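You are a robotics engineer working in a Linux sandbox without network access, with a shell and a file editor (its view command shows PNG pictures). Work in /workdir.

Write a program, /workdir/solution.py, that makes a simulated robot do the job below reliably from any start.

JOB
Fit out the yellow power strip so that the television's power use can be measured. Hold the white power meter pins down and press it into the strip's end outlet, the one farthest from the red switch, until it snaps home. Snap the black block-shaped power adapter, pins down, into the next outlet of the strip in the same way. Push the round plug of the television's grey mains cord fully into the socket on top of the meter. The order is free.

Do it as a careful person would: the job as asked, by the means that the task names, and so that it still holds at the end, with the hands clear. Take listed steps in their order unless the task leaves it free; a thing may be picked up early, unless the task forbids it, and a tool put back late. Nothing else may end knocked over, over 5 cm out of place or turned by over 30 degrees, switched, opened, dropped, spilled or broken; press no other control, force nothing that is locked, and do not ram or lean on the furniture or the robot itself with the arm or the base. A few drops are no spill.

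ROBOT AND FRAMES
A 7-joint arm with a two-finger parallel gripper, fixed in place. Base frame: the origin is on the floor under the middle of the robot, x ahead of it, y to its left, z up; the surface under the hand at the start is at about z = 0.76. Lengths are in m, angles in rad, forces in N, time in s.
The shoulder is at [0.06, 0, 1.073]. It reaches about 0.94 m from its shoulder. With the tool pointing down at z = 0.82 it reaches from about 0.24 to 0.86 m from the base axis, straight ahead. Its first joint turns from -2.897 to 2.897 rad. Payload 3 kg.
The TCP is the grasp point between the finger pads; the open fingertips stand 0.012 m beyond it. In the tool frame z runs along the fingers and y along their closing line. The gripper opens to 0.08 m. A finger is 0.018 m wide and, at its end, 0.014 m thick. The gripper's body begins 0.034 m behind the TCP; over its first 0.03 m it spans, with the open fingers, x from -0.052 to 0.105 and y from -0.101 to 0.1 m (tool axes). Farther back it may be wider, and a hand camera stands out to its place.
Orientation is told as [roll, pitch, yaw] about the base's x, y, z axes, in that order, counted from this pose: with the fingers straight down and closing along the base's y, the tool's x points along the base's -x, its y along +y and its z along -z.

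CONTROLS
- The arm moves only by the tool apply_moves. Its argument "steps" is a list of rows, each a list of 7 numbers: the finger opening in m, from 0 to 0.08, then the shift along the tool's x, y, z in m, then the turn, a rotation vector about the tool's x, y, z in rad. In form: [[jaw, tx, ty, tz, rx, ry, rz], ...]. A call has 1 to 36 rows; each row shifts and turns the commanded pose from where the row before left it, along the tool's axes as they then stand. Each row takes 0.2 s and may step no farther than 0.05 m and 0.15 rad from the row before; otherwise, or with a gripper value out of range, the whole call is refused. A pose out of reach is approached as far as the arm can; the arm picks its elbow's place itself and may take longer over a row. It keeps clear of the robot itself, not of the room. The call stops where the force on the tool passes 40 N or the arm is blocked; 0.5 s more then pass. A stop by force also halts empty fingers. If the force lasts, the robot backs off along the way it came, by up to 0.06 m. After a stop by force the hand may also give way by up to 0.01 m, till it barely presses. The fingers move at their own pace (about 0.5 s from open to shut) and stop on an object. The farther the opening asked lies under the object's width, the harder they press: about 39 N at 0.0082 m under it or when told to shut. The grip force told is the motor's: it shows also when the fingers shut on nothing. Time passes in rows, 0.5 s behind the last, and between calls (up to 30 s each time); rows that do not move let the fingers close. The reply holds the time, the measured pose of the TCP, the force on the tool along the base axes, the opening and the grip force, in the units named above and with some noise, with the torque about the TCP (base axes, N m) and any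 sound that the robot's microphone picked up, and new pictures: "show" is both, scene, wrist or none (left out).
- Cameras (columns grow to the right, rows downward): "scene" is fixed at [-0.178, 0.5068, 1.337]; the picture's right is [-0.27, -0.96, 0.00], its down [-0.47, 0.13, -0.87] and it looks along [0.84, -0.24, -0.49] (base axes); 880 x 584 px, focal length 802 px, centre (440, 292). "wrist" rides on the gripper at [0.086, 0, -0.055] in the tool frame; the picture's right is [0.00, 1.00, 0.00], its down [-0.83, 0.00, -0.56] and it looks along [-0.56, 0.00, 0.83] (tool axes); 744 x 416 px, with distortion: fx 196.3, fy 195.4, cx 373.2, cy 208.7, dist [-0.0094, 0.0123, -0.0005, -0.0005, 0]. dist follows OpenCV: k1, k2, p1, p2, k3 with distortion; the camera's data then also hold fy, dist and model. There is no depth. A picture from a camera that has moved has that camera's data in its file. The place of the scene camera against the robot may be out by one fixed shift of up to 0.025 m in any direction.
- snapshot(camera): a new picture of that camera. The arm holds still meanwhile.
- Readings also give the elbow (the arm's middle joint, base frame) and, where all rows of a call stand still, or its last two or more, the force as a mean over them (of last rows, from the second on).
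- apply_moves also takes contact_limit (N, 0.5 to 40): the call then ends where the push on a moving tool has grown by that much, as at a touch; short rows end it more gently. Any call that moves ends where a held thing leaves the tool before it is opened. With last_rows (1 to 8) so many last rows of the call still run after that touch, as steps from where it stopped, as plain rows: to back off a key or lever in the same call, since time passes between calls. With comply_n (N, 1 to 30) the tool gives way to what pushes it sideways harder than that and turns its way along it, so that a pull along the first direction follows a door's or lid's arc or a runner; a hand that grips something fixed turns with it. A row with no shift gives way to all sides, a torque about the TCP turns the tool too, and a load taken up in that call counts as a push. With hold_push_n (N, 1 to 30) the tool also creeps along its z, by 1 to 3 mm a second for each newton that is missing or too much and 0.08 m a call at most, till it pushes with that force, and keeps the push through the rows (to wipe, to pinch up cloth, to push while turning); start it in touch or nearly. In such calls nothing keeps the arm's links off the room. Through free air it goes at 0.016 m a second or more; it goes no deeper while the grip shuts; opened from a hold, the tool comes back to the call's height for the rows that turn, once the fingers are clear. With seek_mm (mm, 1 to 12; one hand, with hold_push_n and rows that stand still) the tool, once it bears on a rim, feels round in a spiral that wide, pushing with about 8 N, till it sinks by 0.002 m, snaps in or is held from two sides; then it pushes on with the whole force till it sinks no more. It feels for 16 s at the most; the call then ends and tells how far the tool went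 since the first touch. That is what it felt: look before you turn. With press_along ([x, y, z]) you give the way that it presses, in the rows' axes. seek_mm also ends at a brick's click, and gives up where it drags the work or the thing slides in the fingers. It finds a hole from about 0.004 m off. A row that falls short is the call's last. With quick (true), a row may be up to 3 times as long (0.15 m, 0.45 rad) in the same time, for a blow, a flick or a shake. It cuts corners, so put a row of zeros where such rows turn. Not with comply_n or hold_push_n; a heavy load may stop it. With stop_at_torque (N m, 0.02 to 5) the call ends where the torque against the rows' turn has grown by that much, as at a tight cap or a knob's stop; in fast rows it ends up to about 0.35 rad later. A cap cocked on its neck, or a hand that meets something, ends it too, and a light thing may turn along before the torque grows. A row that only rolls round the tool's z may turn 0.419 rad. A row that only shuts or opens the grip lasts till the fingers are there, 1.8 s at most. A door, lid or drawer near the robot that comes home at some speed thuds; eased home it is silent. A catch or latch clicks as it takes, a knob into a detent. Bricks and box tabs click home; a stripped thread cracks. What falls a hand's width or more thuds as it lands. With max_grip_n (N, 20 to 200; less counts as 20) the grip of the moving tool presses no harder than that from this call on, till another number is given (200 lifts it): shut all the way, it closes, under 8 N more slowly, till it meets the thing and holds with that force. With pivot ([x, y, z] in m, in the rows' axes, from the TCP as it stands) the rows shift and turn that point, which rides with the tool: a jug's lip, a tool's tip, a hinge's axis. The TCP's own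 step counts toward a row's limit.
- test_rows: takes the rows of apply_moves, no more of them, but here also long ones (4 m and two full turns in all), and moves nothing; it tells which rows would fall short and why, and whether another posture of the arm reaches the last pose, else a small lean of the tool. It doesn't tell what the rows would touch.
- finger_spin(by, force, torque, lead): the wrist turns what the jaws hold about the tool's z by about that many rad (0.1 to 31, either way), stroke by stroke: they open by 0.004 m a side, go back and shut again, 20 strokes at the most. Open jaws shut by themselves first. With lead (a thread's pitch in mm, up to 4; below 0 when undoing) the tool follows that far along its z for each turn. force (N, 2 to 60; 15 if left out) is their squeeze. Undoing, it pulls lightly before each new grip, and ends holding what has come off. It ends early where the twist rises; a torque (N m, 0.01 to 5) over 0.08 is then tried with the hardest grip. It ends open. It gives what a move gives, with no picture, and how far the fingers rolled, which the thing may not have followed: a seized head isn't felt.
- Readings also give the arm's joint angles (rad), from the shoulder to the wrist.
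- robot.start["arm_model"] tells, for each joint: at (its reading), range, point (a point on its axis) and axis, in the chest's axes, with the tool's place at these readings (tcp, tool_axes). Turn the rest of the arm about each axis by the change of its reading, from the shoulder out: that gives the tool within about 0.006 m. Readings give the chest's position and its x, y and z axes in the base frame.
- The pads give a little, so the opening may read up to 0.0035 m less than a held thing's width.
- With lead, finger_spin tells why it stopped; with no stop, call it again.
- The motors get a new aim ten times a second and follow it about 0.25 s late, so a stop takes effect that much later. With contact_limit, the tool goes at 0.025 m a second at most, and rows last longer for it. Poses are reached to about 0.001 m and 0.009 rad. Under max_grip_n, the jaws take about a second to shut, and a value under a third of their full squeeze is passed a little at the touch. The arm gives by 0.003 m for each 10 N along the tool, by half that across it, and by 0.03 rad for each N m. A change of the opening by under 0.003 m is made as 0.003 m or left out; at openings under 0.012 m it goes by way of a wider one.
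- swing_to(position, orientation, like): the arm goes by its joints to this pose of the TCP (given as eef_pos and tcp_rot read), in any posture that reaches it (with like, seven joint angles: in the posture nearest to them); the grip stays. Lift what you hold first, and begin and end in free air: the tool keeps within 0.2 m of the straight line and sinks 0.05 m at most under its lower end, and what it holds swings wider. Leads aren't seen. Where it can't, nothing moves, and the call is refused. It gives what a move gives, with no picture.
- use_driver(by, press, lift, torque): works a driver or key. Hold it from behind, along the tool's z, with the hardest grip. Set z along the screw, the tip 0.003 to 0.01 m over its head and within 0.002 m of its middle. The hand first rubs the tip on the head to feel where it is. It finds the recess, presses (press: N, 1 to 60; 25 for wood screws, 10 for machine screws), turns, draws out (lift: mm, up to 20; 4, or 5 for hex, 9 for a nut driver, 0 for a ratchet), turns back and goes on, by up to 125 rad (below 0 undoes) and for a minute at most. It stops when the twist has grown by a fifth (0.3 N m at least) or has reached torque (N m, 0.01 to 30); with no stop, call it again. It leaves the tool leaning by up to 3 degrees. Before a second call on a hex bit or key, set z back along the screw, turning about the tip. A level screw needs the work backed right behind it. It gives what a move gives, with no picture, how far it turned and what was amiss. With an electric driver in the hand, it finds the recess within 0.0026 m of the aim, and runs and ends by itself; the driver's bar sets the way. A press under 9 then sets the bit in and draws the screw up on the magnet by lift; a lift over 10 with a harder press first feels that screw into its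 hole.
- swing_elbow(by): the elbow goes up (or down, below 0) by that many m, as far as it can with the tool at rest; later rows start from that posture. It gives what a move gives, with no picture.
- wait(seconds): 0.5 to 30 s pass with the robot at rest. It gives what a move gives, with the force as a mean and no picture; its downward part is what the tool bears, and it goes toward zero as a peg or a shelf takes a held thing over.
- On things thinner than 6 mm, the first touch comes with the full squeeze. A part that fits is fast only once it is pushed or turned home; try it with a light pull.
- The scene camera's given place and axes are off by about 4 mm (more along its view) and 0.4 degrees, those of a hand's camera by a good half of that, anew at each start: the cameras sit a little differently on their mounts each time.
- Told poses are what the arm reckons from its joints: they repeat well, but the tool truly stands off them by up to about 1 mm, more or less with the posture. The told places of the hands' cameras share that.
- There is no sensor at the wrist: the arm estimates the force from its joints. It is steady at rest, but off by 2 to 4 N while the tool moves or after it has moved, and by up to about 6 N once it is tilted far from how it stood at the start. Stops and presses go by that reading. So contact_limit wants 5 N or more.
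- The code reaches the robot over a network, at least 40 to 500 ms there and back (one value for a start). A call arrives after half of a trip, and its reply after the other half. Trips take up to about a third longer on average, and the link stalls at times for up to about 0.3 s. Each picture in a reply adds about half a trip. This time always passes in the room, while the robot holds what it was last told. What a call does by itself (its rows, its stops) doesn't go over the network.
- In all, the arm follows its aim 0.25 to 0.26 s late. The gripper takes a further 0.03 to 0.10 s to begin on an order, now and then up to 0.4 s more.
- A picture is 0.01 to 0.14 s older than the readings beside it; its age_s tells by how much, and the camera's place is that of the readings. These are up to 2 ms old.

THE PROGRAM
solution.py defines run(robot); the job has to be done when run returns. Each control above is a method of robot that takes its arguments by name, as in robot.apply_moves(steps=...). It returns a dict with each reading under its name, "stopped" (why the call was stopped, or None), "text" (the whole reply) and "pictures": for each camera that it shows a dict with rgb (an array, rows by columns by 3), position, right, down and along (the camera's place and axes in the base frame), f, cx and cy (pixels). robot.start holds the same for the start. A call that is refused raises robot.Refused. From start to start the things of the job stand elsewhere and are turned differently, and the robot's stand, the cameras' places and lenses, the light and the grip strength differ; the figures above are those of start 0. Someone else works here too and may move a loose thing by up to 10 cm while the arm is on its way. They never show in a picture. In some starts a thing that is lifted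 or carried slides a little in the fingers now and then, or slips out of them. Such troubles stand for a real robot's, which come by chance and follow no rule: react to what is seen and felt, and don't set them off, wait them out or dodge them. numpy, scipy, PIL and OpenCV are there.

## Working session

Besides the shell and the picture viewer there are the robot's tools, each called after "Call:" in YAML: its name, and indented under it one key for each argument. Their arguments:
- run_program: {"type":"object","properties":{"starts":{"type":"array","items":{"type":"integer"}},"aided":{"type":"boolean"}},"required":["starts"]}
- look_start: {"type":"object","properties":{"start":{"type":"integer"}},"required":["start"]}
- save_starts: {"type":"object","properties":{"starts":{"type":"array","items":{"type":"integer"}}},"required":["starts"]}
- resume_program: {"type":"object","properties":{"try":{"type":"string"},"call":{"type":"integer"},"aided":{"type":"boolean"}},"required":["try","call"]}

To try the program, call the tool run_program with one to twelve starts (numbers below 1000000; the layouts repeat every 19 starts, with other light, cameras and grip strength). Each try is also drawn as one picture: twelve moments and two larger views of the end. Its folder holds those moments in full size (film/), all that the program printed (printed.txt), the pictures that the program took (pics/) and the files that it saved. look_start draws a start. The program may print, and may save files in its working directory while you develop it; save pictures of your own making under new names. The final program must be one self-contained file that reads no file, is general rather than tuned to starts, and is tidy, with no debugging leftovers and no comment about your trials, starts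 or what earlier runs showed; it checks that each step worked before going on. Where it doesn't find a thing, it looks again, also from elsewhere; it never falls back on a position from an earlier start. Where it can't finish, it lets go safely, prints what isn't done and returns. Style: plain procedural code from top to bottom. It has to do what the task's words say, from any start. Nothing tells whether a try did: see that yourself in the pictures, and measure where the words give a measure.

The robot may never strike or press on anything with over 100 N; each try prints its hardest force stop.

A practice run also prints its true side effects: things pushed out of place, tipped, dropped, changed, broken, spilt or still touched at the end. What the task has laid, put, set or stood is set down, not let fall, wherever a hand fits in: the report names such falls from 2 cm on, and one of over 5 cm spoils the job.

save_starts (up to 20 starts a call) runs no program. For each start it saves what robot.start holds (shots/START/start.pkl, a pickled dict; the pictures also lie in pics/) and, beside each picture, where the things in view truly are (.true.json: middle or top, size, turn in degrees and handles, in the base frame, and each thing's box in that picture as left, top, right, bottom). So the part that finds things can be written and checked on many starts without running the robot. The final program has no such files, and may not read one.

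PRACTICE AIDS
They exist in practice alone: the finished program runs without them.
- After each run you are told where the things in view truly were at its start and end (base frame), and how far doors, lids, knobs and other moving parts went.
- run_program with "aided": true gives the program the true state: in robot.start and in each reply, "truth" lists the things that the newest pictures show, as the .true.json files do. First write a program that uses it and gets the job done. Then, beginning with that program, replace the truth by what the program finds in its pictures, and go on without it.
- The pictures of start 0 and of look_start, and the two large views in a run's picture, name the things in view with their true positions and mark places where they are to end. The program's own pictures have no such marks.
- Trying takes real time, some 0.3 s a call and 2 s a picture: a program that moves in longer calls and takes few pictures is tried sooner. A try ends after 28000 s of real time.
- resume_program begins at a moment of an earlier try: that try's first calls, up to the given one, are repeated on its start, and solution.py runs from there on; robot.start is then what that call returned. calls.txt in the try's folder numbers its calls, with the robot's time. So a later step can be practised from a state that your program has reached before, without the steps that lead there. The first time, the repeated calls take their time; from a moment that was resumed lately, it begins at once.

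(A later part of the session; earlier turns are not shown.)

```bash
cd /workdir; cat src/f_grasp.py
```

```text
# ---------------------------------------------------------------- grasping

def bounds(thing):
    points = np.vstack(thing.parts)
    return points.min(axis=0), points.max(axis=0)


def inside(points, thing, margin):
    """Which points, given in a thing's frame, lie within a margin of the box round it."""
    low, high = bounds(thing)
    return np.all((points > low - margin) & (points < high + margin), axis=-1)


def finger_points(opening):
    """Points that fill the fingers, in the tool's frame."""
    finger = np.array([(x, opening / 2 + y + max(0, -0.4 * z), z) for x in (-0.01, 0, 0.01)
                       for y in (0, 0.007, 0.014) for z in np.linspace(-0.03, 0.012, 7)])
    return np.vstack([finger, finger * [1, -1, 1]])


def collides(points, thing):
    """Whether one of the points lies in the strip or what is plugged in, leaving out the given thing."""
    return any(inside(place(inv(state.places[other.name]), points), other, 0.003).any()
               for other in (STRIP, *state.home) if other is not thing)


def cells(points):
    """The columns and rows of the height map under these points."""
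    counts = np.round((points[:, :2] - state.ground[0, 0, :2]) / GRAIN)
    return np.clip(counts, 0, len(state.ground) - 1).astype(np.int32)


def survey(thing):
    """Map how high things stand round a thing and its socket: as high as no view shows free air.

    The thing itself is left out unless it is None, and so are cords once they have barred every way to it.
    """
    state.ground = grid(shift(*state.places[(thing or PLUG).name][:2, 3], state.table), 0.5, GRAIN)
    seen, known = np.zeros((2, *state.ground.shape[:2]), np.float32)
    for height in np.arange(GRAIN, CEILING + GRAIN / 2, GRAIN):
        room = np.max([sample(view.room, project(view, state.ground + [0, 0, height])) for view in state.views], axis=0)
        seen[room < CEILING - height + GRAIN / 2] = height
    seen = np.minimum(seen, rank_filter(seen, -2, size=3))
    if state.barred:
        seen = cv2.morphologyEx(seen, cv2.MORPH_OPEN, np.ones((7, 7)))
    for other in filter(None, (STRIP, *state.home, thing)):
        shape = place(state.places[other.name], np.vstack(other.parts + other.feet))
        under = cv2.fillConvexPoly(np.zeros(seen.shape, np.uint8), cv2.convexHull(cells(shape)), 1)
        top = np.float32(shape[:, 2].max() - state.table)
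        if other is not STRIP:
            cord = (other is PLUG) & (seen > top)
            seen[(cv2.dilate(under, np.ones((3, 3))) > 0) & ~cord] = 0
        if other is not thing:
            known = np.maximum(known, under * top)
    state.skyline = np.maximum(seen, known)


def depths(points, skyline):
    """How far each point lies under the top of what stands on the table there."""
    return state.table + skyline[tuple(cells(points).T[::-1])] - points[:, 2]


def crowding(points, thing):
    """How many of the points may meet something as they come down; infinite if they surely do."""
    if points[:, 2].min() < state.table + (0.0015 if thing is PLUG else 0.004) or collides(points, thing):
        return np.inf
    return np.count_nonzero(depths(points, state.skyline) > 0)


def over(tool, distance):
    """The tool pose from which the fingers slide down along a thing's sides to this one."""
    up = np.array([0, 0, 1]) - tool[2, 1] * tool[:3, 1]
    return frame(distance * up / norm(up)) @ tool


def hand_crowding(tool, opening, thing):
    """The crowding of the open hand as it is lowered to this pose."""
    return crowding(place(tool, np.vstack([BODY, finger_points(opening)])), thing)


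def can_reach(tool, rise=0.07):
    return posture(tool) is not None and posture(over(tool, rise)) is not None


def grip(tool, width, cost=0):
    """A way to hold a thing: the tool's pose in the thing's frame, the width between the pads, and a cost."""
    return SimpleNamespace(tool=tool, width=width, opening=min(width + 0.024, OPEN), cost=cost)


def neck_grips(pose):
    """Grips on the plug's neck: along it, or with the fingertips across it if it lies too flat for that."""
    grips = [grip(tool_at(NECK, yaw, lean), NECK_WIDTH, 5 * abs(lean))
             for yaw in range(0, 360, 10) for lean in (0, -10, 10, -20, 20, -30, 30, -45, 45)]
    for yaw, lean, cost in ((180, 22, 500), (180, 12, 550), (0, -40, 600)) if tilt_of(pose) > 70 else ():
        tool = tool_at(place(pose, NECK), heading(pose[:3, 2]) + yaw, lean)
        too_low = state.table + 0.002 - place(tool, finger_points(NECK_WIDTH))[:, 2].min()
        grips.append(grip(inv(pose) @ tool @ shift(z=min(too_low / tool[2, 2], 0)), NECK_WIDTH, cost))
    return grips


def pressing_grips(thing, pose):
    """The grips in which a thing can be pressed into a socket; the deeper ones hold it more safely."""
    if thing is PLUG:
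        return neck_grips(pose)
    if thing is ADAPTER:
        middle, sides = (0, -0.002), ((90, 0.048, 0), (-90, 0.048, 30), (0, 0.064, 60), (180, 0.064, 60))
    else:
        middle, sides = (-0.004, 0), ((180, 0.06, 0), (0, 0.06, 100))
    return [grip(tool_at((*middle, height), yaw, lean), width, cost + extra) for yaw, width, cost in sides
            for height, lean, extra in ((0.019, 0, 0), (0.028, 0, 40), (0.028, -18, 80), (0.028, 18, 80))]


def turning_grips(thing):
    """Grips from all round a thing that keep off the meter's keys."""
    if thing is PLUG:
        return [grip(tool_at((0, 0, 0.005), yaw, lean), 0.036)
                for yaw in range(0, 360, 15) for lean in range(-110, 115, 10)]
    low, high = bounds(thing)
    if thing is ADAPTER:
        sides = ((0, None, 0.048), (1, None, 0.064))
    else:
        sides = ((1, None, 0.06), (2, low[0] + 0.009, 0.039), (2, -0.015, 0.044))
    grips = []
    for (axis, x, width), (depth, cost), angle, sign in product(sides, ((0.014, 0), (0.006, 80)), range(32), (1, -1)):
        back, across = np.roll(turn("x", 11.25 * angle)[:3, 1], axis), sign * np.eye(3)[axis]
        inner = (high - low) / 2 - depth
        point = (low + high) / 2 + np.clip(0.08 * back, -inner, inner)
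        tool = frame((x or point[0], *point[1:]), np.transpose([np.cross(back, across), across, -back]))
        fingers = place(tool, finger_points(width))
        on_keys = thing is METER and np.all((fingers > METER_KEYS[0]) & (fingers < METER_KEYS[1]), axis=1).any()
        if not on_keys and not inside(place(tool, BODY), thing, 0.003).any():
            grips.append(grip(tool, width, cost))
    return grips


def grip_cost(thing, pose, way):
    """How awkward it is to hold the thing in this way where it has this pose."""
    tool = pose @ way.tool
    lean = tilt_of(tool @ DOWN)
    crowd = hand_crowding(tool, way.opening, thing) if lean < 60 else np.inf
    tried = sum(norm(tool[:3, 3] - other[:3, 3]) < 0.015 and abs(tool[:3, 1] @ other[:3, 1]) > 0.96
                for other in state.blocked)
    if crowd > 70 or tried > 1:
        return np.inf
    if thing is PLUG:
        crowd += min(crowding(place(tool, LINE_OF_SIGHT), thing), 20)
    return way.cost + 5 * crowd + lean ** 2 / 40 + 200 * abs(tool[2, 1]) + 500 * tried


def suits_socket(thing, socket, way):
    """Whether the hand can bring the thing to its socket when it holds it in this way."""
    tool = socket @ way.tool
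    stations = [shift(0.004, 0.004) @ tool] + [frame(stand_off(tool)) @ tool] * (thing is PLUG)
    return np.isfinite(hand_crowding(tool, way.opening, thing)) and all(can_reach(at, 0.035) for at in stations)


def stand_off(tool):
    """The shift that brings the camera to where it sees past the plug in the fingers."""
    return -0.024 * level(tool[:3, 0])


def usable_grips(thing, pose, grips):
    """Those of the grips, with their costs, that the hand can take where the thing lies; the best first."""
    costs = [grip_cost(thing, pose, way) for way in grips]
    for index in np.argsort(costs):
        if np.isfinite(costs[index]) and can_reach(pose @ grips[index].tool, 0.2):
            yield grips[index], costs[index]


def wrist_turn(start, goal):
    """How far the wrist has to turn between two tool poses."""
    first, last = (wrap(lean_and_yaw(tool)[1] - heading(tool[:3, 3]) - 45) for tool in (start, goal))
    return abs(last - first)


def stands_at(thing, pose, view):
    """Whether a view shows the thing at this pose."""
    def doubts(other):
        return step_between(pose, other)[2:] / [0.001, 0.03, 0.03, 0.05]

    if state.load is not None:
        held = cover(view, [place(view.tool @ state.load.held, part) for part in state.load.thing.parts])
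        view = SimpleNamespace(**vars(view))
        view.clear = view.clear & (1 - cv2.dilate(held, np.ones((7, 7))))
    seen, share = fit([view], thing, pose, (8, 6, 4, 3, 2), doubts)
    print("unmoved", round(share, 2), np.round(step_between(pose, seen) * 1000))
    moved = norm(place(seen, thing.anchor) - place(pose, thing.anchor))
    return share > (0.2 if thing is PLUG else 0.4) and moved < 0.006


def check_unmoved(thing, pose, view):
    if not stands_at(thing, pose, view):
        raise Trouble(f"the {thing.name} is no longer where it was")


def take(thing, pose, way):
    """Grasp a thing where it lies."""
    tool = pose @ way.tool
    print("take", thing.name, "yaw", np.round(lean_and_yaw(tool)[1]), "lean", round(tilt_of(tool @ DOWN)), "theta", round(tilt_of(way.tool @ DOWN)), "crowd", hand_crowding(tool, way.opening, thing))
    state.jaw = way.opening
    travel(over(tool, 0.07))
    check_unmoved(thing, pose, look())
    state.blocked.append(tool)
    if not move(tool, within=0.0012, contact_limit=10) and gap(hand(), tool)[0] > 0.002:
        raise Trouble(f"the hand met something on its way to the {thing.name}")
    check_unmoved(thing, pose, look())
    miss = step_between(hand(), tool)
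    set_jaw(SHUT)
    state.load = SimpleNamespace(thing=thing, held=shift(miss[0], 0, miss[2]) @ inv(way.tool), way=way, taken=pose,
                                 yaw=lean_and_yaw(tool)[1])
    check_held()
    state.blocked, state.barred = [], False


def check_held():
    load = state.load
    if abs(state.reply["opening"] - load.way.width) > 0.0035:
        note(load.thing, hand() @ load.held)
        raise Trouble(f"the {load.thing.name} is not between the fingers")


def carry(pose, **options):
    """Move the hand so that the thing in it goes straight to this pose."""
    arrived = move(pose @ inv(state.load.held), stride=0.01, twist=0.07, contact_limit=12, **options)
    check_held()
    if not arrived:
        raise Trouble(f"the {state.load.thing.name} could not be carried on")


def turning_aside(way):
    """The way with its turn made at the end that is away from the strip, which the plug's cord would sweep along."""
    start, line = way[0][:3, 3], (way[-1] - way[0])[:3, 3]
    gone = np.minimum(np.arange(len(way)) * CARRY_STRIDE / (norm(line) + 1e-9), 1)
    gone = 1 - gone[::-1] if by_strip(start + line) else gone
    return [frame(start + part * line, step[:3, :3]) for part, step in zip(gone, way)]


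def route(pose):
    """Tool poses that take the held thing to a pose, round or a finger's width over whatever is in the way, so that
    it cannot fall far; and for each, whether the thing would brush the strip if it slid down in the fingers."""
    load, patch = state.load, np.ones((3, 3))
    without_cords = cv2.morphologyEx(state.skyline, cv2.MORPH_OPEN, patch)
    skyline = cv2.dilate(state.skyline if load.thing is METER else without_cords, patch)
    cord = [CORD_ARCH] * (load.thing is PLUG)
    shape = place(load.held, np.vstack([lattice(*bounds(load.thing)), *load.thing.feet, *cord]))
    whole = np.vstack([shape, finger_points(load.way.width), BODY])
    straight, options = way_between(hand(), pose @ inv(load.held), CARRY_STRIDE, 0.07), []
    straight = turning_aside(straight) if load.thing is PLUG else straight
    for end in place(straight[0], whole), place(straight[-1], whole):
        underside = np.ones_like(skyline)
        np.minimum.at(underside, tuple(cells(end).T[::-1]), np.maximum(end[:, 2] - state.table, 0))
        skyline = np.minimum(skyline, cv2.erode(underside, patch))
    aside = np.cross([0, 0, 1], (straight[-1] - straight[0])[:3, 3])
    arch = np.sin([np.pi * gap(straight[0], step)[0] / (gap(straight[0], straight[-1])[0] + 1e-9) for step in straight])
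    for bow in (0, 0.15, -0.15, 0.3, -0.3):
        way = [frame(bow * part * aside) @ step for part, step in zip(arch, straight)]
        rises = maximum_filter1d([depths(place(step, whole), skyline).max() + 0.01 for step in way], 3)
        options.append((rises.mean() + 0.03 * abs(bow), [shift(z=rise) @ step for rise, step in zip(rises, way)]))
    stops = min(options, key=lambda option: option[0])[1]
    return stops, [collides(place(shift(z=-0.025) @ stop, shape), load.thing) for stop in stops]


def transport(pose):
    """Carry the held thing to a pose in legs, and look after each how it is held; give those views."""
    load, first, views, stalls = state.load, state.load.held, [], 0
    while len(views) < 25 and stalls < 3:
        stops, risky = route(pose)
        leg = [hand(), *stops[:1 + np.count_nonzero(np.cumsum(np.where(risky[1:], 5, 1)) <= 10)]]
        print("transport", [int(1000 * lowest(state.load.thing, stop @ state.load.held)) for stop in leg])
        steps = []
        for start, goal in zip(leg, leg[1:]):
            count = int(gap(start, goal)[0] / 0.015) + 1
            steps += [step_between(start, goal) / count] * count
        smooth = send(steps, contact_limit=12)
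        check_held()
        views.append(look())
        measure_held(views[-1])
        if gap(load.held, first)[1] > 15 and posture(pose @ inv(load.held)) is None:
            raise Trouble(f"the {load.thing.name} has swung in the fingers")
        if smooth and leg[-1] is stops[-1]:
            carry(pose)
            return views
        stalls += not smooth or gap(hand(), leg[-1])[1] > 4
    raise Trouble(f"the {load.thing.name} met something on its way")


def measure_held(view):
    """Find how the thing sits in the fingers, where it may have slid or swung; tell whether it could be made out."""
    load, before = state.load, state.load.held
    across, roll = inv(before)[:3, 1], 0.05 if load.thing is PLUG else 0.01

    def fitted(start, play, reaches):
        def doubts(pose):
            held = inv(view.tool) @ pose
            return [*(place(before, inv(held)[:3, 3]) / play), *((held[:3, :3] @ across)[[0, 2]] / roll)]

        return fit([view], load.thing, view.tool @ start, reaches, doubts)

    if load.thing is PLUG:
        tight, loose = (0.0003, 0.0004, 0.0003), (0.0003, 0.0004, 0.1)
    else:
        tight, loose = (0.001, 0.0004, 0.001), (0.01, 0.0004, 0.1)
    pose, share = fitted(before, tight, (12, 8, 6, 4, 3, 2, 2))
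    unchanged = fitted(before, tight, (3, 2, 2))
    if load.thing is PLUG and unchanged[1] > share - 0.15:
        pose, share = unchanged
    if share < 0.85:
        starts = [turn("y", angle) @ shift(z=slide) @ before
                  for slide in np.arange(0, 0.035, 0.008) for angle in (-40, -24, -10, 0, 10, 24, 40)]
        slid = max((fitted(start, loose, (10, 8, 6, 5, 4, 3, 2, 2)) for start in starts), key=lambda entry: entry[1])
        if slid[1] > max(share + (0.1 if load.thing is PLUG else 0.3), 0.6):
            pose, share = slid
    print("held", round(share, 2), np.round(step_between(inv(before), inv(pose) @ view.tool) * [1e3, 1e3, 1e3, 57.3, 57.3, 57.3], 1))
    if share > 0.35:
        load.held = inv(view.tool) @ pose
    return share > 0.35


def rise_freely():
    """Lift the hand bit by bit; tell whether it got clear without a cord tugging at it."""
    for _ in range(5):
        move(over(hand(), 0.022), within=0.01)
        rest(2)
        print("rise", state.reply["force"])
        if state.reply["force"][2] < -4:
            return False
    return True


def let_go():
    """Open the fingers and lift the hand clear; if the plug's cord has wound round it, turn it back first."""
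    load, pose = state.load, hand() @ state.load.held
    set_jaw(load.way.opening)
    note(load.thing, pose)
    state.load, low = None, over(hand(), 0.025)
    if load.thing is not PLUG:
        move(over(hand(), 0.07), stride=0.02, within=0.01)
    elif not rise_freely():
        move(low, within=0.01)
        move(tool_at(place(pose, NECK) + [0, 0, 0.035], load.yaw), within=0.01, contact_limit=10)
        rise_freely()


def downward():
    """The direction of the held thing's pins, in the tool's axes."""
    return -state.load.held[:3, 2]


def bear(force):
    """Bring the push along the held thing's pins to about this force."""
    for _ in range(4):
        rest(1)
        excess = -np.dot(state.reply["force"], hand()[:3, :3] @ downward()) - force
        if abs(excess) < 6 or (force == 0 and excess < 0):
            return
        send([np.r_[-downward() * excess * 0.0003, 0, 0, 0]])


def free_spot(near, room):
    """A place on the bare table, in easy reach and close to the given point, with room round it."""
    space = cv2.distanceTransform(np.uint8(cv2.medianBlur(state.skyline, 3) < 0.012), cv2.DIST_L2, 5) * GRAIN
    cost = (norm(state.ground[..., :2] - near[:2], axis=2) + 6 * np.maximum(room - space, 0)
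            + 3 * np.maximum(abs(norm(state.ground[..., :2], axis=2) - 0.6) - 0.1, 0))
    return state.ground.reshape(-1, 3)[cost.argmin()]


def spot_for(thing, pose):
    """Where to set down a thing that had this pose; the adapter goes toward its socket, to keep its cord slack."""
    middle, socket = place(pose, thing.anchor), state.places[STRIP.name] @ thing.seat
    return free_spot((middle + socket[:3, 3]) / 2, 0.06) if thing is ADAPTER else free_spot(middle, 0.12)


def set_down(pose, push=5):
    """Lower the held thing until it bears on what is under this pose."""
    transport(shift(z=0.01) @ pose)
    move(shift(z=-0.012) @ pose @ inv(state.load.held), stride=0.002, contact_limit=push)


def sweep(thing, pose, tips):
    """Lead the shut fingertips through these points to push a thing; tell whether there is room to do so."""
    for yaw in (0, 180):
        stroke = [tool_at(tip + [0, 0, 0.012], heading(tips[-1] - tips[0]) + yaw) for tip in tips]
        if all(can_reach(tool) and hand_crowding(tool, SHUT, thing) < 70 for tool in stroke):
            state.jaw = SHUT
            travel(over(stroke[0], 0.07))
            check_unmoved(thing, pose, look())
            if not move(stroke[0], within=0.0015, contact_limit=8):
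                raise Trouble(f"the fingers met something on their way to the {thing.name}")
            send([step_between(a, b) for a, b in zip(stroke, stroke[1:])], contact_limit=12)
            move(over(hand(), 0.07), within=0.01)
            return True
    return False


def tip_up(pose):
    """Roll the meter, which lies on its side or leans to it, back onto its pins; tell whether there is room."""
    side, ahead, hull = np.sign(pose[2, 1]), -level(pose[:3, 2]), np.vstack(METER.parts + METER.feet)
    rolled, arc = pose, []
    for _ in range(int(np.degrees(np.arctan2(abs(pose[2, 1]), pose[2, 2])) / 6)):
        arc.append(place(rolled, (-0.012, 0.023 * side, 0.043)) - 0.009 * ahead)
        pivot = hull[place(rolled @ turn("x", -6 * side), hull)[:, 2].argmin()]
        rolled = rolled @ frame(pivot) @ turn("x", -6 * side) @ frame(-pivot)
    landing = place(frame(0.015 * ahead) @ rolled, lattice(*bounds(METER)))
    print("tip up", round(tilt_of(pose)), collides(landing, METER))
    return not collides(landing, METER) and sweep(METER, pose, [arc[0] - 0.015 * ahead, *arc])


def shove(thing, pose):
    """Push a thing toward a spot that has more room round it; tell whether the fingers can get behind it."""
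    middle = place(pose, (-0.01 if thing is METER else 0, 0, thing.anchor[2]))
    body, spot = place(pose, lattice(*bounds(thing), 0.005)), free_spot(middle, 0.1)
    for veer in (0, 45, -45, 90, -90):
        ahead = turn("z", heading(spot - middle) + veer)[:3, 0]
        lane = body[abs(np.cross(body - middle, ahead)[:, 2]) < 0.016]
        under_top = max(lane[:, 2].max() - 0.012, state.table + PLATE_HEIGHT + 0.004)
        height = middle[2] - 0.004 if thing is PLUG else under_top
        behind = ((lane[lane[:, 2] > height - 0.005] - middle) @ ahead).min(initial=0) - 0.016
        tips = [np.r_[(middle + (behind + along) * ahead)[:2], height] for along in np.arange(0, 0.05, 0.008)]
        print("shove", veer, round(heading(ahead)))
        if not collides(middle[None] + 0.035 * ahead, thing) and sweep(thing, pose, tips):
            return True
    return False


def stage_cost(thing, pose, goal, steps_left, socket):
    """How far from ready a thing would be if it were set down in the goal pose."""
    if thing is PLUG:
        return 500 * steps_left + 2 * gap(pose, goal)[1]
    if steps_left < 0.5:
        crowd = hand_crowding(goal @ pressing_grips(thing, goal)[0].tool, OPEN, thing)
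        facing = crowd / 10 - goal[:3, 0] @ socket[:3, 0]
    else:
        righted = place(frame(-0.05 * level(goal[:3, 2])) @ goal, lattice(*bounds(thing)))
        facing = goal[:3, 2] @ level(goal[:3, 3]) + 6 * collides(righted, thing)
    pull = (thing is ADAPTER) * norm(place(goal, CORD_STUB[0]) - place(socket, CORD_STUB[0]))
    return 500 * steps_left + 50 * facing + 2500 * pull


def turn_over(thing, pose, socket):
    """Set a thing that lies awkwardly down again where there is room, a step nearer to standing on its pins."""
    spot = spot_for(thing, pose)
    if thing is PLUG:
        pose = frame(pose[:3, 3]) @ turn("z", heading(pose[:3, 2])) @ turn("y", tilt_of(pose))
    goals = [(steps_left, resting(thing, spot, turn("z", heading(pose[:3, 0]) + yaw) @ turn(axis, angle)))
             for steps_left, axis, angles in thing.stages for angle in angles for yaw in range(0, 360, 30)]
    goals = [(stage_cost(thing, pose, goal, steps_left, socket), goal) for steps_left, goal in goals]
    options = []
    for (way, cost), (worth, goal) in product(islice(usable_grips(thing, pose, turning_grips(thing)), 50), goals):
        effort = grip_cost(thing, goal, way) + wrist_turn(pose @ way.tool, goal @ way.tool) / 3
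        options.append((cost + worth + effort, way, goal))
    for cost, way, goal in sorted(options, key=lambda option: option[0]):
        if np.isfinite(cost) and can_reach(goal @ way.tool):
            print("turn over", round(cost), round(tilt_of(pose)), "->", round(tilt_of(goal)), np.round(spot, 3), "lean", round(tilt_of(goal @ way.tool @ DOWN)))
            take(thing, pose, way)
            set_down(goal)
            let_go()
            return
    if not shove(thing, pose):
        state.barred = True
        raise Trouble(f"there is no way to take hold of the {thing.name}")
```

```bash
cd /workdir; cat src/f_plug.py src/g_insert.py src/h_main.py
```

```text
# ---------------------------------------------------------------- the plug's twist

def side_viewpoints(pose):
    """Tool poses on different sides of the plug, as low as there is room, from which its pins show; the best first."""
    survey(None)
    skyline, whole = cv2.dilate(state.skyline, np.ones((5, 5))), np.vstack([BODY, finger_points(OPEN)])
    pins, view, options = place(pose, (0, 0, -PIN_LENGTH / 2)), state.views[-1], []
    distances, leans, asides = (0.09, 0.12, 0.16, 0.2), (25, 45), (-60, -40, 0, 40, 60)
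    for side, distance, lean, aside in product(range(0, 360, 15), distances, leans, asides):
        tool = tool_at((0, 0, 0), side + 180 + aside, lean)
        tool = frame(pins + place(turn("z", side), (distance, 0, 0.35 * distance)) - place(tool, CAMERA)) @ tool
        tool = shift(z=max(depths(place(tool, whole), skyline).max() + 0.012, 0)) @ tool
        camera, seen = place(tool, CAMERA), place(view.tool @ inv(tool), lattice(pins - 0.02, pins + 0.02, 0.05))
        if sample(view.clear, project(view, seen)[None]).all() and not collides(np.linspace(camera, pins), PLUG):
            eye, depth = place(inv(pose), camera), place(inv(view.told), seen)[:, 2].mean()
            options.append((min(1 - 0.8 * eye[2] / norm(eye[:2]), 1) * norm(eye[:2]) / norm(eye) / depth, side, tool))
    sides = []
    for shown, side, tool in sorted(options, key=lambda option: -option[0]):
        if shown > 1.5 and all(abs(wrap(side - other)) > 35 for other in sides) and can_reach(tool):
            sides.append(side)
            yield tool


def look_low(tool):
    travel(over(tool, 0.07))
    if not move(tool, contact_limit=8):
        raise Trouble("the hand met something on its way down")
    view = look()
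    move(over(tool, 0.07), within=0.01)
    return view


def find_twist(pose):
    """The plug's pose, turned about its axis to where its pins are."""
    views, twists, tools = list(state.views)[-6:], np.arange(-180, 180, 2), side_viewpoints(pose)
    views += map(look_low, islice(tools, 2))
    while True:
        pose, share = fit(views, PLUG, pose, (4, 3, 2, 2))
        evidence = gaussian_filter1d(sum(pin_evidence(view, PLUG, pose, twists) for view in views), 3, mode="wrap")
        best = twists[evidence.argmax()]
        lead = evidence.max() - evidence[abs(wrap(twists - best)) > 25].max()
        tool = next(tools, None)
        if lead > 1.5 or tool is None:
            break
        views.append(look_low(tool))
    print("twist", len(views) - 6, round(share, 2), round(evidence.max(), 2), round(lead, 2), "yaw", round(heading((pose @ turn("z", best))[:3, 0])))
    if share < 0.4 or lead < 0.2:
        raise Trouble("the plug's pins cannot be made out")
    note(PLUG, pose @ turn("z", best))
    return pose @ turn("z", best)


def upright(tool):
    """The tool pose without its lean."""
    return tool_at(tool[:3, 3], lean_and_yaw(tool)[1])


def stand_cost(stand, socket):
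    """How awkward it is to stand the held plug up in this pose, swing the hand upright and go on to the socket."""
    tool = stand @ inv(state.load.held)
    joints = [posture(tool), posture(over(tool, 0.03)), posture(upright(tool))]
    if any(angles is None for angles in joints):
        return np.inf
    effort = norm(joints[0] - state.reply["joint angles"]) + norm(joints[0] - joints[2])
    crowd = crowding(place(tool, np.vstack([BODY, WRIST])), PLUG)
    return 5 * crowd + 30 * effort + 10 * tilt_of(stand) + wrist_turn(tool, socket @ inv(state.load.held))


def ready_for(socket, most_lean):
    """Whether the hand can bring the plug to the socket as it holds it now, leaning no more than this."""
    way = grip(inv(state.load.held), NECK_WIDTH)
    return tilt_of(way.tool @ DOWN) < most_lean and suits_socket(PLUG, socket, way)


def swing_upright(socket):
    """Press the held plug onto the table, and swing the hand about its neck toward the vertical."""
    load, neck = state.load, place(state.load.held, NECK)
    pose = hand() @ load.held
    stand = shift(*place(pose, (0, 0, -PIN_LENGTH))) @ turn("z", lean_and_yaw(pose @ DOWN)[1]) @ shift(z=PIN_LENGTH)
    for tool in way_between(hand(), upright(hand()), twist=0.25)[1:]:
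        bear(25)
        over_pins = np.r_[place(stand, NECK)[:2], place(hand(), neck)[2]]
        move(frame(over_pins - place(tool, neck)) @ tool, twist=0.06, within=0.01)
        load.held = frame(neck - place(inv(hand()) @ stand, NECK)) @ inv(hand()) @ stand
        print("stood", state.reply["force"], round(tilt_of(hand() @ DOWN)), _truth("television plug")["tilt"])
        if ready_for(socket, 25):
            break
    load.taken, load.way.tool = stand, inv(load.held)
    carry(shift(z=0.02) @ stand)
    measure_held(look())


def straighten(socket):
    """If the hand leans too much for the socket, stand the plug on its pins and swing the hand upright over it."""
    spot = free_spot(place(state.load.taken, PLUG.anchor), 0.06)
    for _ in range(4):
        if ready_for(socket, 55):
            return
        facing = turn("z", heading(state.load.held[2, :3]))
        stand = min((resting(PLUG, spot, turn("z", yaw) @ facing @ turn("y", tilt) @ inv(facing))
                     for yaw in range(0, 360, 15) for tilt in (0, 7, 14)), key=lambda stand: stand_cost(stand, socket))
        print("stand", stand_cost(stand, socket), np.round(spot, 3), lean_and_yaw(stand @ inv(state.load.held)), tilt_of(stand))
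        if np.isinf(stand_cost(stand, socket)):
            break
        set_down(stand)
        swing_upright(socket)
    raise Trouble("the plug cannot be straightened in the fingers")


# ---------------------------------------------------------------- plugging in

def height_over(socket):
    """How far the held thing's face stands over the socket's plate."""
    return (inv(socket) @ hand() @ state.load.held)[2, 3]


def lower(distance, limit):
    """Go along the pins until the push has grown by the limit."""
    count = int(distance / 0.002) + 1
    send([np.r_[downward() * distance / count, 0, 0, 0]] * count, contact_limit=limit)


def rock():
    """Push on the held thing and rock it on its face until it snaps, in case it is cocked in the slots."""
    held, last = state.load.held, np.eye(4)
    angles = (4, 7) if state.load.thing is PLUG else (2, 3)
    for angle, side in [(0, 0), *product(angles, range(0, 360, 60)), (0, 0)]:
        tipped = held @ turn("z", side) @ turn("y", angle) @ turn("z", -side) @ inv(held)
        smooth = send([step_between(last, tipped) / 4] * 4, hold_push_n=25, press_along=downward().tolist())
        print("rock", angle, side, has_snapped(), state.reply["force"])
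        check_held()
        if has_snapped() or not smooth:
            break
        last = tipped
    bear(0)


def press_home(socket):
    """Push on the held thing until it snaps or the push is as hard as it may be; tell whether its pins went in."""
    start = height_over(socket)
    for give in (0.016, 0.02):
        lower(max(height_over(socket), 0) + give, 32)
        rest(2)
        print("press", 32 if give < 0.02 else 35, "snap" * has_snapped(), round(height_over(socket) * 1000, 1), state.reply["force"])
        bear(0)
        if has_snapped():
            return True
        check_held()
        if height_over(socket) < -0.005:
            break
    sunk = start - height_over(socket)
    measure_held(look())
    if np.isinf(depth_in(socket, hand() @ state.load.held)):
        return False
    rock()
    return has_snapped() or sunk > 0.002


def feel_in(socket):
    """Lower the held thing onto the socket and feel for the slots; tell whether the pins went in."""
    carry(socket @ shift(z=PIN_LENGTH + 0.004), within=0.0006)
    lower(0.011, 6)
    entered = max(height_over(socket), PIN_LENGTH) - 0.004
    print("touch", round(height_over(socket) * 1000, 1))
    if height_over(socket) > entered:
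        rest(3, hold_push_n=12, seek_mm=4, press_along=downward().tolist())
        print("seek", np.round(step_between(socket, hand() @ state.load.held) * [1e3, 1e3, 1e3, 57.3, 57.3, 57.3], 1), str(state.reply["stopped"])[17:60])
    check_held()
    if height_over(socket) < entered and norm(step_between(socket, hand() @ state.load.held)[:2]) > 0.005:
        measure_held(look())
    return height_over(socket) < entered


def sight_socket(views, socket):
    """The socket's pose by the newest view that shows its slots, as long as the last view bears that out."""
    thing = state.load.thing
    base, outlets = (METER, SOCKETS[3:]) if thing is PLUG else (STRIP, SOCKETS[:3])
    for index, (view, reach) in enumerate(product(views[:-5:-1], (0.012, 0.045))):
        seen = measure_sockets([view], socket, [inv(thing.seat) @ outlet for outlet in outlets], reach)
        if seen is not None and (index == 0 or stands_at(base, seen @ inv(thing.seat), views[-1])):
            print("socket", index, np.round(step_between(socket, seen) * [1e3, 1e3, 1e3, 57.3, 57.3, 57.3], 1))
            return seen
    check_unmoved(base, socket @ inv(thing.seat), views[-1])
    return socket


def approach(socket):
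    """Carry the held thing to just over the socket, following that if it has been moved; give the socket's pose."""
    load = state.load
    for _ in range(3):
        aside = stand_off(socket @ inv(load.held)) * (load.thing is PLUG)
        expected, socket = socket, sight_socket(transport(frame(aside) @ socket @ shift(z=PIN_LENGTH + 0.012)), socket)
        note(STRIP, socket @ inv(load.thing.seat))
        if gap(expected, socket)[0] < 0.012:
            return socket
    raise Trouble("the socket does not stay in its place")


def insert(socket):
    """Carry the held thing to the socket and press it in.

    The round plug may have twisted in the fingers, most likely the way that feeling round for the slots turns it.
    """
    load = state.load
    for twist in np.diff((0, 8, 0, 20, -4, 32) if load.thing is PLUG else (0, 0, 0), prepend=0):
        socket = approach(socket)
        if not measure_held(look()):
            raise Trouble(f"the {load.thing.name} cannot be made out in the fingers")
        load.held = load.held @ turn("z", twist)
        carry(socket @ shift(z=PIN_LENGTH + 0.01))
        if feel_in(socket) and press_home(socket):
            return
        bear(0)
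        carry(shift(z=0.012) @ hand() @ load.held)
    raise Trouble(f"the pins of the {load.thing.name} do not find the slots")


# ---------------------------------------------------------------- the job

def return_pose():
    """Where to put the held thing back: as it lay if the hand can do that, else with the hand as it was then."""
    load = state.load
    pose, tool = load.taken, load.taken @ inv(load.held)
    if not can_reach(tool) or np.isinf(crowding(place(tool, BODY), load.thing)):
        pose = pose @ load.way.tool @ load.held
        pose = shift(z=lowest(load.thing, load.taken) - lowest(load.thing, pose)) @ pose
    if load.thing is ADAPTER:
        pose = shift(*(spot_for(ADAPTER, load.taken) - place(pose, ADAPTER.anchor))[:2]) @ pose
    return pose


def put_back():
    """After a mishap, set down whatever is still in the fingers and lift the hand clear."""
    load = state.load
    if load is not None and state.reply["opening"] > 0.004:
        try:
            bear(0)
            if gap(hand() @ load.held, load.taken)[0] > 0.008:
                set_down(return_pose())
        except Trouble as trouble:
            print(f"While putting it back: {trouble}.")
        if state.reply["opening"] > 0.004:
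            move(shift(z=-0.12) @ hand(), stride=0.005, contact_limit=5)
            let_go()
    state.load = None
    if load is not None:
        set_jaw(load.way.opening)
    move(over(hand(), 0.07), stride=0.02, within=0.01)


def choose_grip(thing, pose, socket):
    """The best grip that suits both where the thing lies and its socket, or None."""
    options = []
    for way, cost in islice(usable_grips(thing, pose, pressing_grips(thing, pose)), 40):
        cost += wrist_turn(pose @ way.tool, socket @ way.tool) / 3
        if suits_socket(thing, socket, way):
            options.append((cost, way))
        elif thing is PLUG and suits_socket(thing, socket, grip(upright(way.tool), way.width)):
            options.append((cost + 300, way))
    return min(options, key=lambda option: option[0])[1] if options else None


def check_seated(thing):
    """Look whether a thing is home now, and whether those before it still are."""
    strip = state.places[STRIP.name]
    views = look_round(place(strip @ thing.seat, thing.anchor))
    for other in list(state.home):
        pose, share = fit(views, other, strip @ other.seat)
        print("still", other.name, round(share, 2), round(1000 * (pose - strip @ other.seat)[2, 3], 1))
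        if share > 0.7 and pose[2, 3] > (strip @ other.seat)[2, 3] + SEATED:
            state.home.remove(other)
    pose = seen_in_socket(views, thing, strip @ thing.seat)
    if has_snapped() and pose is not None and depth_in(strip @ thing.seat, pose) < SEATED:
        state.home.append(thing)


def advance(thing):
    """Take a thing from wherever it is a step on toward its socket."""
    state.views.clear()
    state.task = thing.name
    state.jaw, state.swivel, state.headroom = OPEN, 0.1, 0.25 if METER in state.home else 0.2
    socket = find(STRIP) @ thing.seat
    pose = find(thing)
    depth = depth_in(socket, pose)
    if has_snapped() and depth < SEATED:
        state.home.append(thing)
        return
    state.snapped.discard(thing.name)
    look_wide(place(pose, thing.anchor))
    survey(thing)
    if thing is PLUG and np.isfinite(depth):
        pose = socket @ shift(z=depth)
    elif thing is PLUG and any(usable_grips(PLUG, pose, neck_grips(pose))):
        pose = find_twist(pose)
        survey(PLUG)
    way = choose_grip(thing, pose, socket)
    if way is None and thing is PLUG:
        state.swivel = 1.3
        way = choose_grip(thing, pose, socket)
    tried, state.remedy = state.remedy, None
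    crowded = way and thing is not PLUG and np.isinf(depth) and hand_crowding(pose @ way.tool, way.opening, thing) > 8
    if way is None or crowded and tried is not turn_over:
        leans = thing is METER and abs(pose[2, 1]) > 0.4 and pose[2, 2] > (0.3 if tried is tip_up else -0.3)
        state.remedy = tip_up if leans and tip_up(pose) else turn_over
        if state.remedy is turn_over:
            turn_over(thing, pose, socket)
        return
    take(thing, pose, way)
    if np.isfinite(depth):
        press_home(socket)
    else:
        if thing is PLUG:
            straighten(socket)
        insert(socket)
    let_go()
    check_seated(thing)


def plug_in(thing):
    """Get one thing home, starting afresh after each mishap."""
    for _ in range(5):
        try:
            advance(thing)
        except (Trouble, state.robot.Refused) as trouble:
            print(f"Starting afresh: {trouble}.")
            put_back()
        if thing in state.home:
            note(STRIP, state.places[STRIP.name])
            return


def run(robot):
    begin(robot)
    for _ in range(3):
        for thing in THINGS:
            if thing not in state.home and (thing is not PLUG or METER in state.home):
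                plug_in(thing)
    with suppress(OutOfReach):
        move(drawn_in(raised(hand(), 0.3)), within=0.01)
    for thing in THINGS:
        print(f"The {thing.name} is {'' if thing in state.home else 'NOT '}plugged in.")
```

```bash
cd /workdir; cat dev/t65.py dev/mkres.py dev/res3.py dev/logger.py dev/replay.py; ls runs | tail -30
```

```text
from replay import *
G,a,F=replay(54,2017,'survey',260)
_p=print; st=G['state']; exec(source()); print=lambda *a:None
for k,v in vars(st).items(): setattr(state,k,v)
state.home=[ADAPTER,METER]; pose=state.places[PLUG.name]; sock=state.places[STRIP.name]@PLUG.seat; ims=[]
for state.barred in (False,True):
    survey(PLUG); state.swivel=1.3
    ims.append(cv2.resize(np.uint8(state.skyline[60:140,60:140]/.13*255),None,fx=4,fy=4,interpolation=0))
    for name,gs in (('neck',neck_grips(pose)),('turn',turning_grips(PLUG))):
        u=list(islice(usable_grips(PLUG,pose,gs),50))
        _p(state.barred,name,len(u),[(round(c),round(tilt_of(pose@w.tool@DOWN)),hand_crowding(pose@w.tool,w.opening,PLUG)) for w,c in u[:4]])
    _p(choose_grip(PLUG,pose,sock) is not None)
mont(ims,2,'/workdir/v/a.png')
_p(pose[:3,3],pose[:3,2])
rows=[]
for name,gs in (('neck',neck_grips(pose)),('turn',turning_grips(PLUG))):
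    for w in gs:
        tool=pose@w.tool; lean=tilt_of(tool@DOWN)
        if lean<60:
            pts=place(tool,np.vstack([BODY,finger_points(w.opening)]))
            rows.append((name,np.count_nonzero(depths(pts,state.skyline)>0),round(lean),round(lean_and_yaw(tool)[1]),round(pts[:,2].min()-state.table,4),collides(pts,PLUG),can_reach(tool,.2),can_reach(tool,.07)))
for n in ('neck','turn'):
    for r in sorted([r for r in rows if r[0]==n],key=lambda r:r[1])[:8]: _p(*r)
for yaw in range(0,360,30):
    out=[]
    for lean in (0,-20,-40,20):
        tool=tool_at(place(pose,NECK),heading(pose[:3,2])+yaw,lean); pts=place(tool,np.vstack([BODY,finger_points(.035)]))
        out.append((int(np.count_nonzero(depths(pts,state.skyline)>0)),int(collides(pts,PLUG)),int(can_reach(tool,.2))))
    _p(yaw,out)
# mkres.py run start call : dev script that resumes the plug step with the calibration of that try
from lib import *
run,s=int(sys.argv[1]),int(sys.argv[2])
L=pickle.load(open('/workdir/runs/%03d_start%d/log.pkl'%(run,s),'rb'))
m=[k['mount'] for w,k,r in L if 'mount' in k][0]
T=[x for w,k,r in L[:int(sys.argv[3])] for x in r.get('truth') or [] if x['name']=='power board'][-1]
import re
a=np.radians(T['yaw']); c=np.array(T['centre'][:2])+0.145*np.array([np.cos(a),np.sin(a)])
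open('/workdir/dev/res.py','w').write('''
def run(robot):
    global _CAP; _CAP=%s
    S=dict(robot.start); S.setdefault('arm_model',%r)
    robot.start=S
    begin(robot); state.mount=np.array(%r); state.table=0.7605; state.calibrated=True
    state.home=[ADAPTER,METER]; note(STRIP,shift(%f,%f,0.7955)@turn('z',%f))
    %s
    plug_in(PLUG); print('DONE',len(state.home))
'''%(sys.argv[4] if len(sys.argv)>4 else 200,L[0][2]['arm_model'],m.tolist(),c[0],c[1],T['yaw'],sys.argv[5] if len(sys.argv)>5 else ''))

_ft=find_twist
def find_twist(pose):
    n=_ft.__dict__['n']=_ft.__dict__.get('n',0)+1
    off=(45,-40,30,-60,65,-28)[int(state.robot.start['eef_pos'][0]*1e4)%6] if n==1 else 0
    p=_ft(pose)@turn('z',off); note(PLUG,p); print('INJECT',off); return p

# ---- development harness
import pickle as _pickle, time as _time, traceback as _tb
class _Log:
    def __init__(s, robot):
        s.r=robot; s.start=robot.start; s.Refused=robot.Refused; s.log=[('start',{},robot.start)]
    def __getattr__(s,name):
        f=getattr(s.r,name)
        def call(**kw):
            if len(s.log)>globals().get("_CAP",700): raise SystemError('dev cap')
            r=f(**kw); who='<'.join(x.name for x in _tb.extract_stack()[-2:-8:-1] if x.name not in('send','rest','run','_run','<module>','<lambda>'))
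            s.log.append((who,kw,r))
            if 'eef_pos' in r:
                opts={k:v for k,v in kw.items() if k not in('steps','position','orientation','like','press_along')}
                _calls.write('%d %s %s n%d | t%.0f p%s r%s F%s op%s q%s %s %s\n'%(len(s.log)-1,who,opts,len(kw.get('steps',[])),r['time_s'],r['eef_pos'],np.round(np.degrees(r['tcp_rot']),1),r['force'],r['opening'],np.round(r['joint angles'],2),r['stopped'] or '',r.get('heard','')))
                _calls.flush()
            return r
        return call
def _truth(name):
    for _,_,r in state.robot.log[::-1]:
        for x in r.get('truth') or []:
            if x['name']==name: return x
import builtins as _b
def print(*a):
    _calls.write('   ## '+' '.join(map(str,a))+'\n'); _calls.flush()
def _spy(name):
    f=globals()[name]
    def g(*a,**k):
        r=f(*a,**k); t=_truth('television plug'); l=state.load
        if t and (name=='find_twist' or l and l.thing is PLUG):
            p=r if name=='find_twist' else hand()@l.held
            print('  truth plug: dyaw %.0f tilt %s/%.0f d'%(wrap(heading(p[:3,0])-t['yaw']),t.get('tilt'),tilt_of(p)),np.round((place(p,[0,0,.017])-t['centre'])*1e3))
        return r
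    globals()[name]=g
_spy('find_twist'); _spy('measure_held')
_mh=measure_held
def measure_held(view):
    w,k,r=state.robot.log[-1]; l=state.load
    state.robot.log[-1]=('held '+w,dict(k,before=l.held.copy(),mount=state.mount.copy(),thing=l.thing.name,width=l.way.width),r)
    return _mh(view)
_run=run
def run(robot):
    global _calls
    np.set_printoptions(precision=4,suppress=True,linewidth=170)
    _calls=open('moves.txt','w'); L=_Log(robot)
    try: _run(L)
    except Exception:
        print(_tb.format_exc()); _b.print('CRASH',_tb.format_exc()[-300:])
    finally: _pickle.dump(L.log,open('log.pkl','wb'))
_is=inspect_strip
def inspect_strip(pose):
    p=_is(pose); old=state.places.get(STRIP.name)
    if p is None or old is None or gap(p,old)[0]>0.003: print('STRIP',p is not None and (np.round(p[:2,3],3),round(heading(p[:3,0]),1)))
    return p
from lib import *
import cv2
class Stop(BaseException): pass
class Fake:
    class Refused(Exception): pass
    def __init__(s,L): s.L=L; s.i=0; s.start=L[0][2]
    def _n(s,**k):
        s.i+=1
        if s.i>=len(s.L): raise Stop
        return s.L[s.i][2]
    apply_moves=swing_to=_n
def replay(run,start,hook,upto,patch=''):
    """replay with the run's own solution; stop on entering function hook after call index upto; gives globals and args"""
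    d=glob.glob('/workdir/runs/%03d_start%d'%(run,start))[0]; src=open(d+"/solution.py").read().split("# ---- development harness")[0]
    G={'print':lambda *a:None}; exec(src,G); G.setdefault("set_printoptions",None); F=Fake(pickle.load(open(d+'/log.pkl','rb'))); f=G[hook]; box=[]
    def g(*a,**k):
        if F.i>=upto: box.append(a); raise Stop
        return f(*a,**k)
    G[hook]=g
    try: G['run'](F)
    except Stop: pass
    G[hook]=f; G['print']=print
    return G,box[0] if box else None,F
048_start1917
048_start1918
049_start1913
049_start1916
050_start2000
050_start2001
050_start2002
050_start2003
050_start2004
050_start2005
050_start2006
050_start2007
050_start2008
050_start2009
051_start2010
051_start2011
051_start2012
051_start2013
051_start2014
051_start2015
051_start2016
051_start2017
051_start2018
052_start2010
052_start2017
053_start2017
054_start2003
054_start2006
054_start2013
054_start2017
```

```bash
cd /workdir; tail -60 runs/054_start2017/printed.txt | cut -c1-200; ls runs/054_start2017; tail -5 runs/054_start2017/calls.txt | cut -c1-200
```

```text
CRASH s(steps=rows, **options)
                  ~~~~~~~~~~~~~~~~~~~~~~~^^^^^^^^^^^^^^^^^^^^^^^
  File "solution.py", line 1607, in call
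    if len(s.log)>globals().get("_CAP",700): raise SystemError('dev cap')
                                             ^^^^^^^^^^^^^^^^^^^^^^^^^^^^
SystemError: dev cap

calls.txt
film
film.png
log.pkl
moves.txt
pics
printed.txt
solution.py
696 1288.9 s apply_moves
697 1290.6 s apply_moves
698 1294.3 s swing_to
699 1295.7 s apply_moves
700 1296.6 s apply_moves
```

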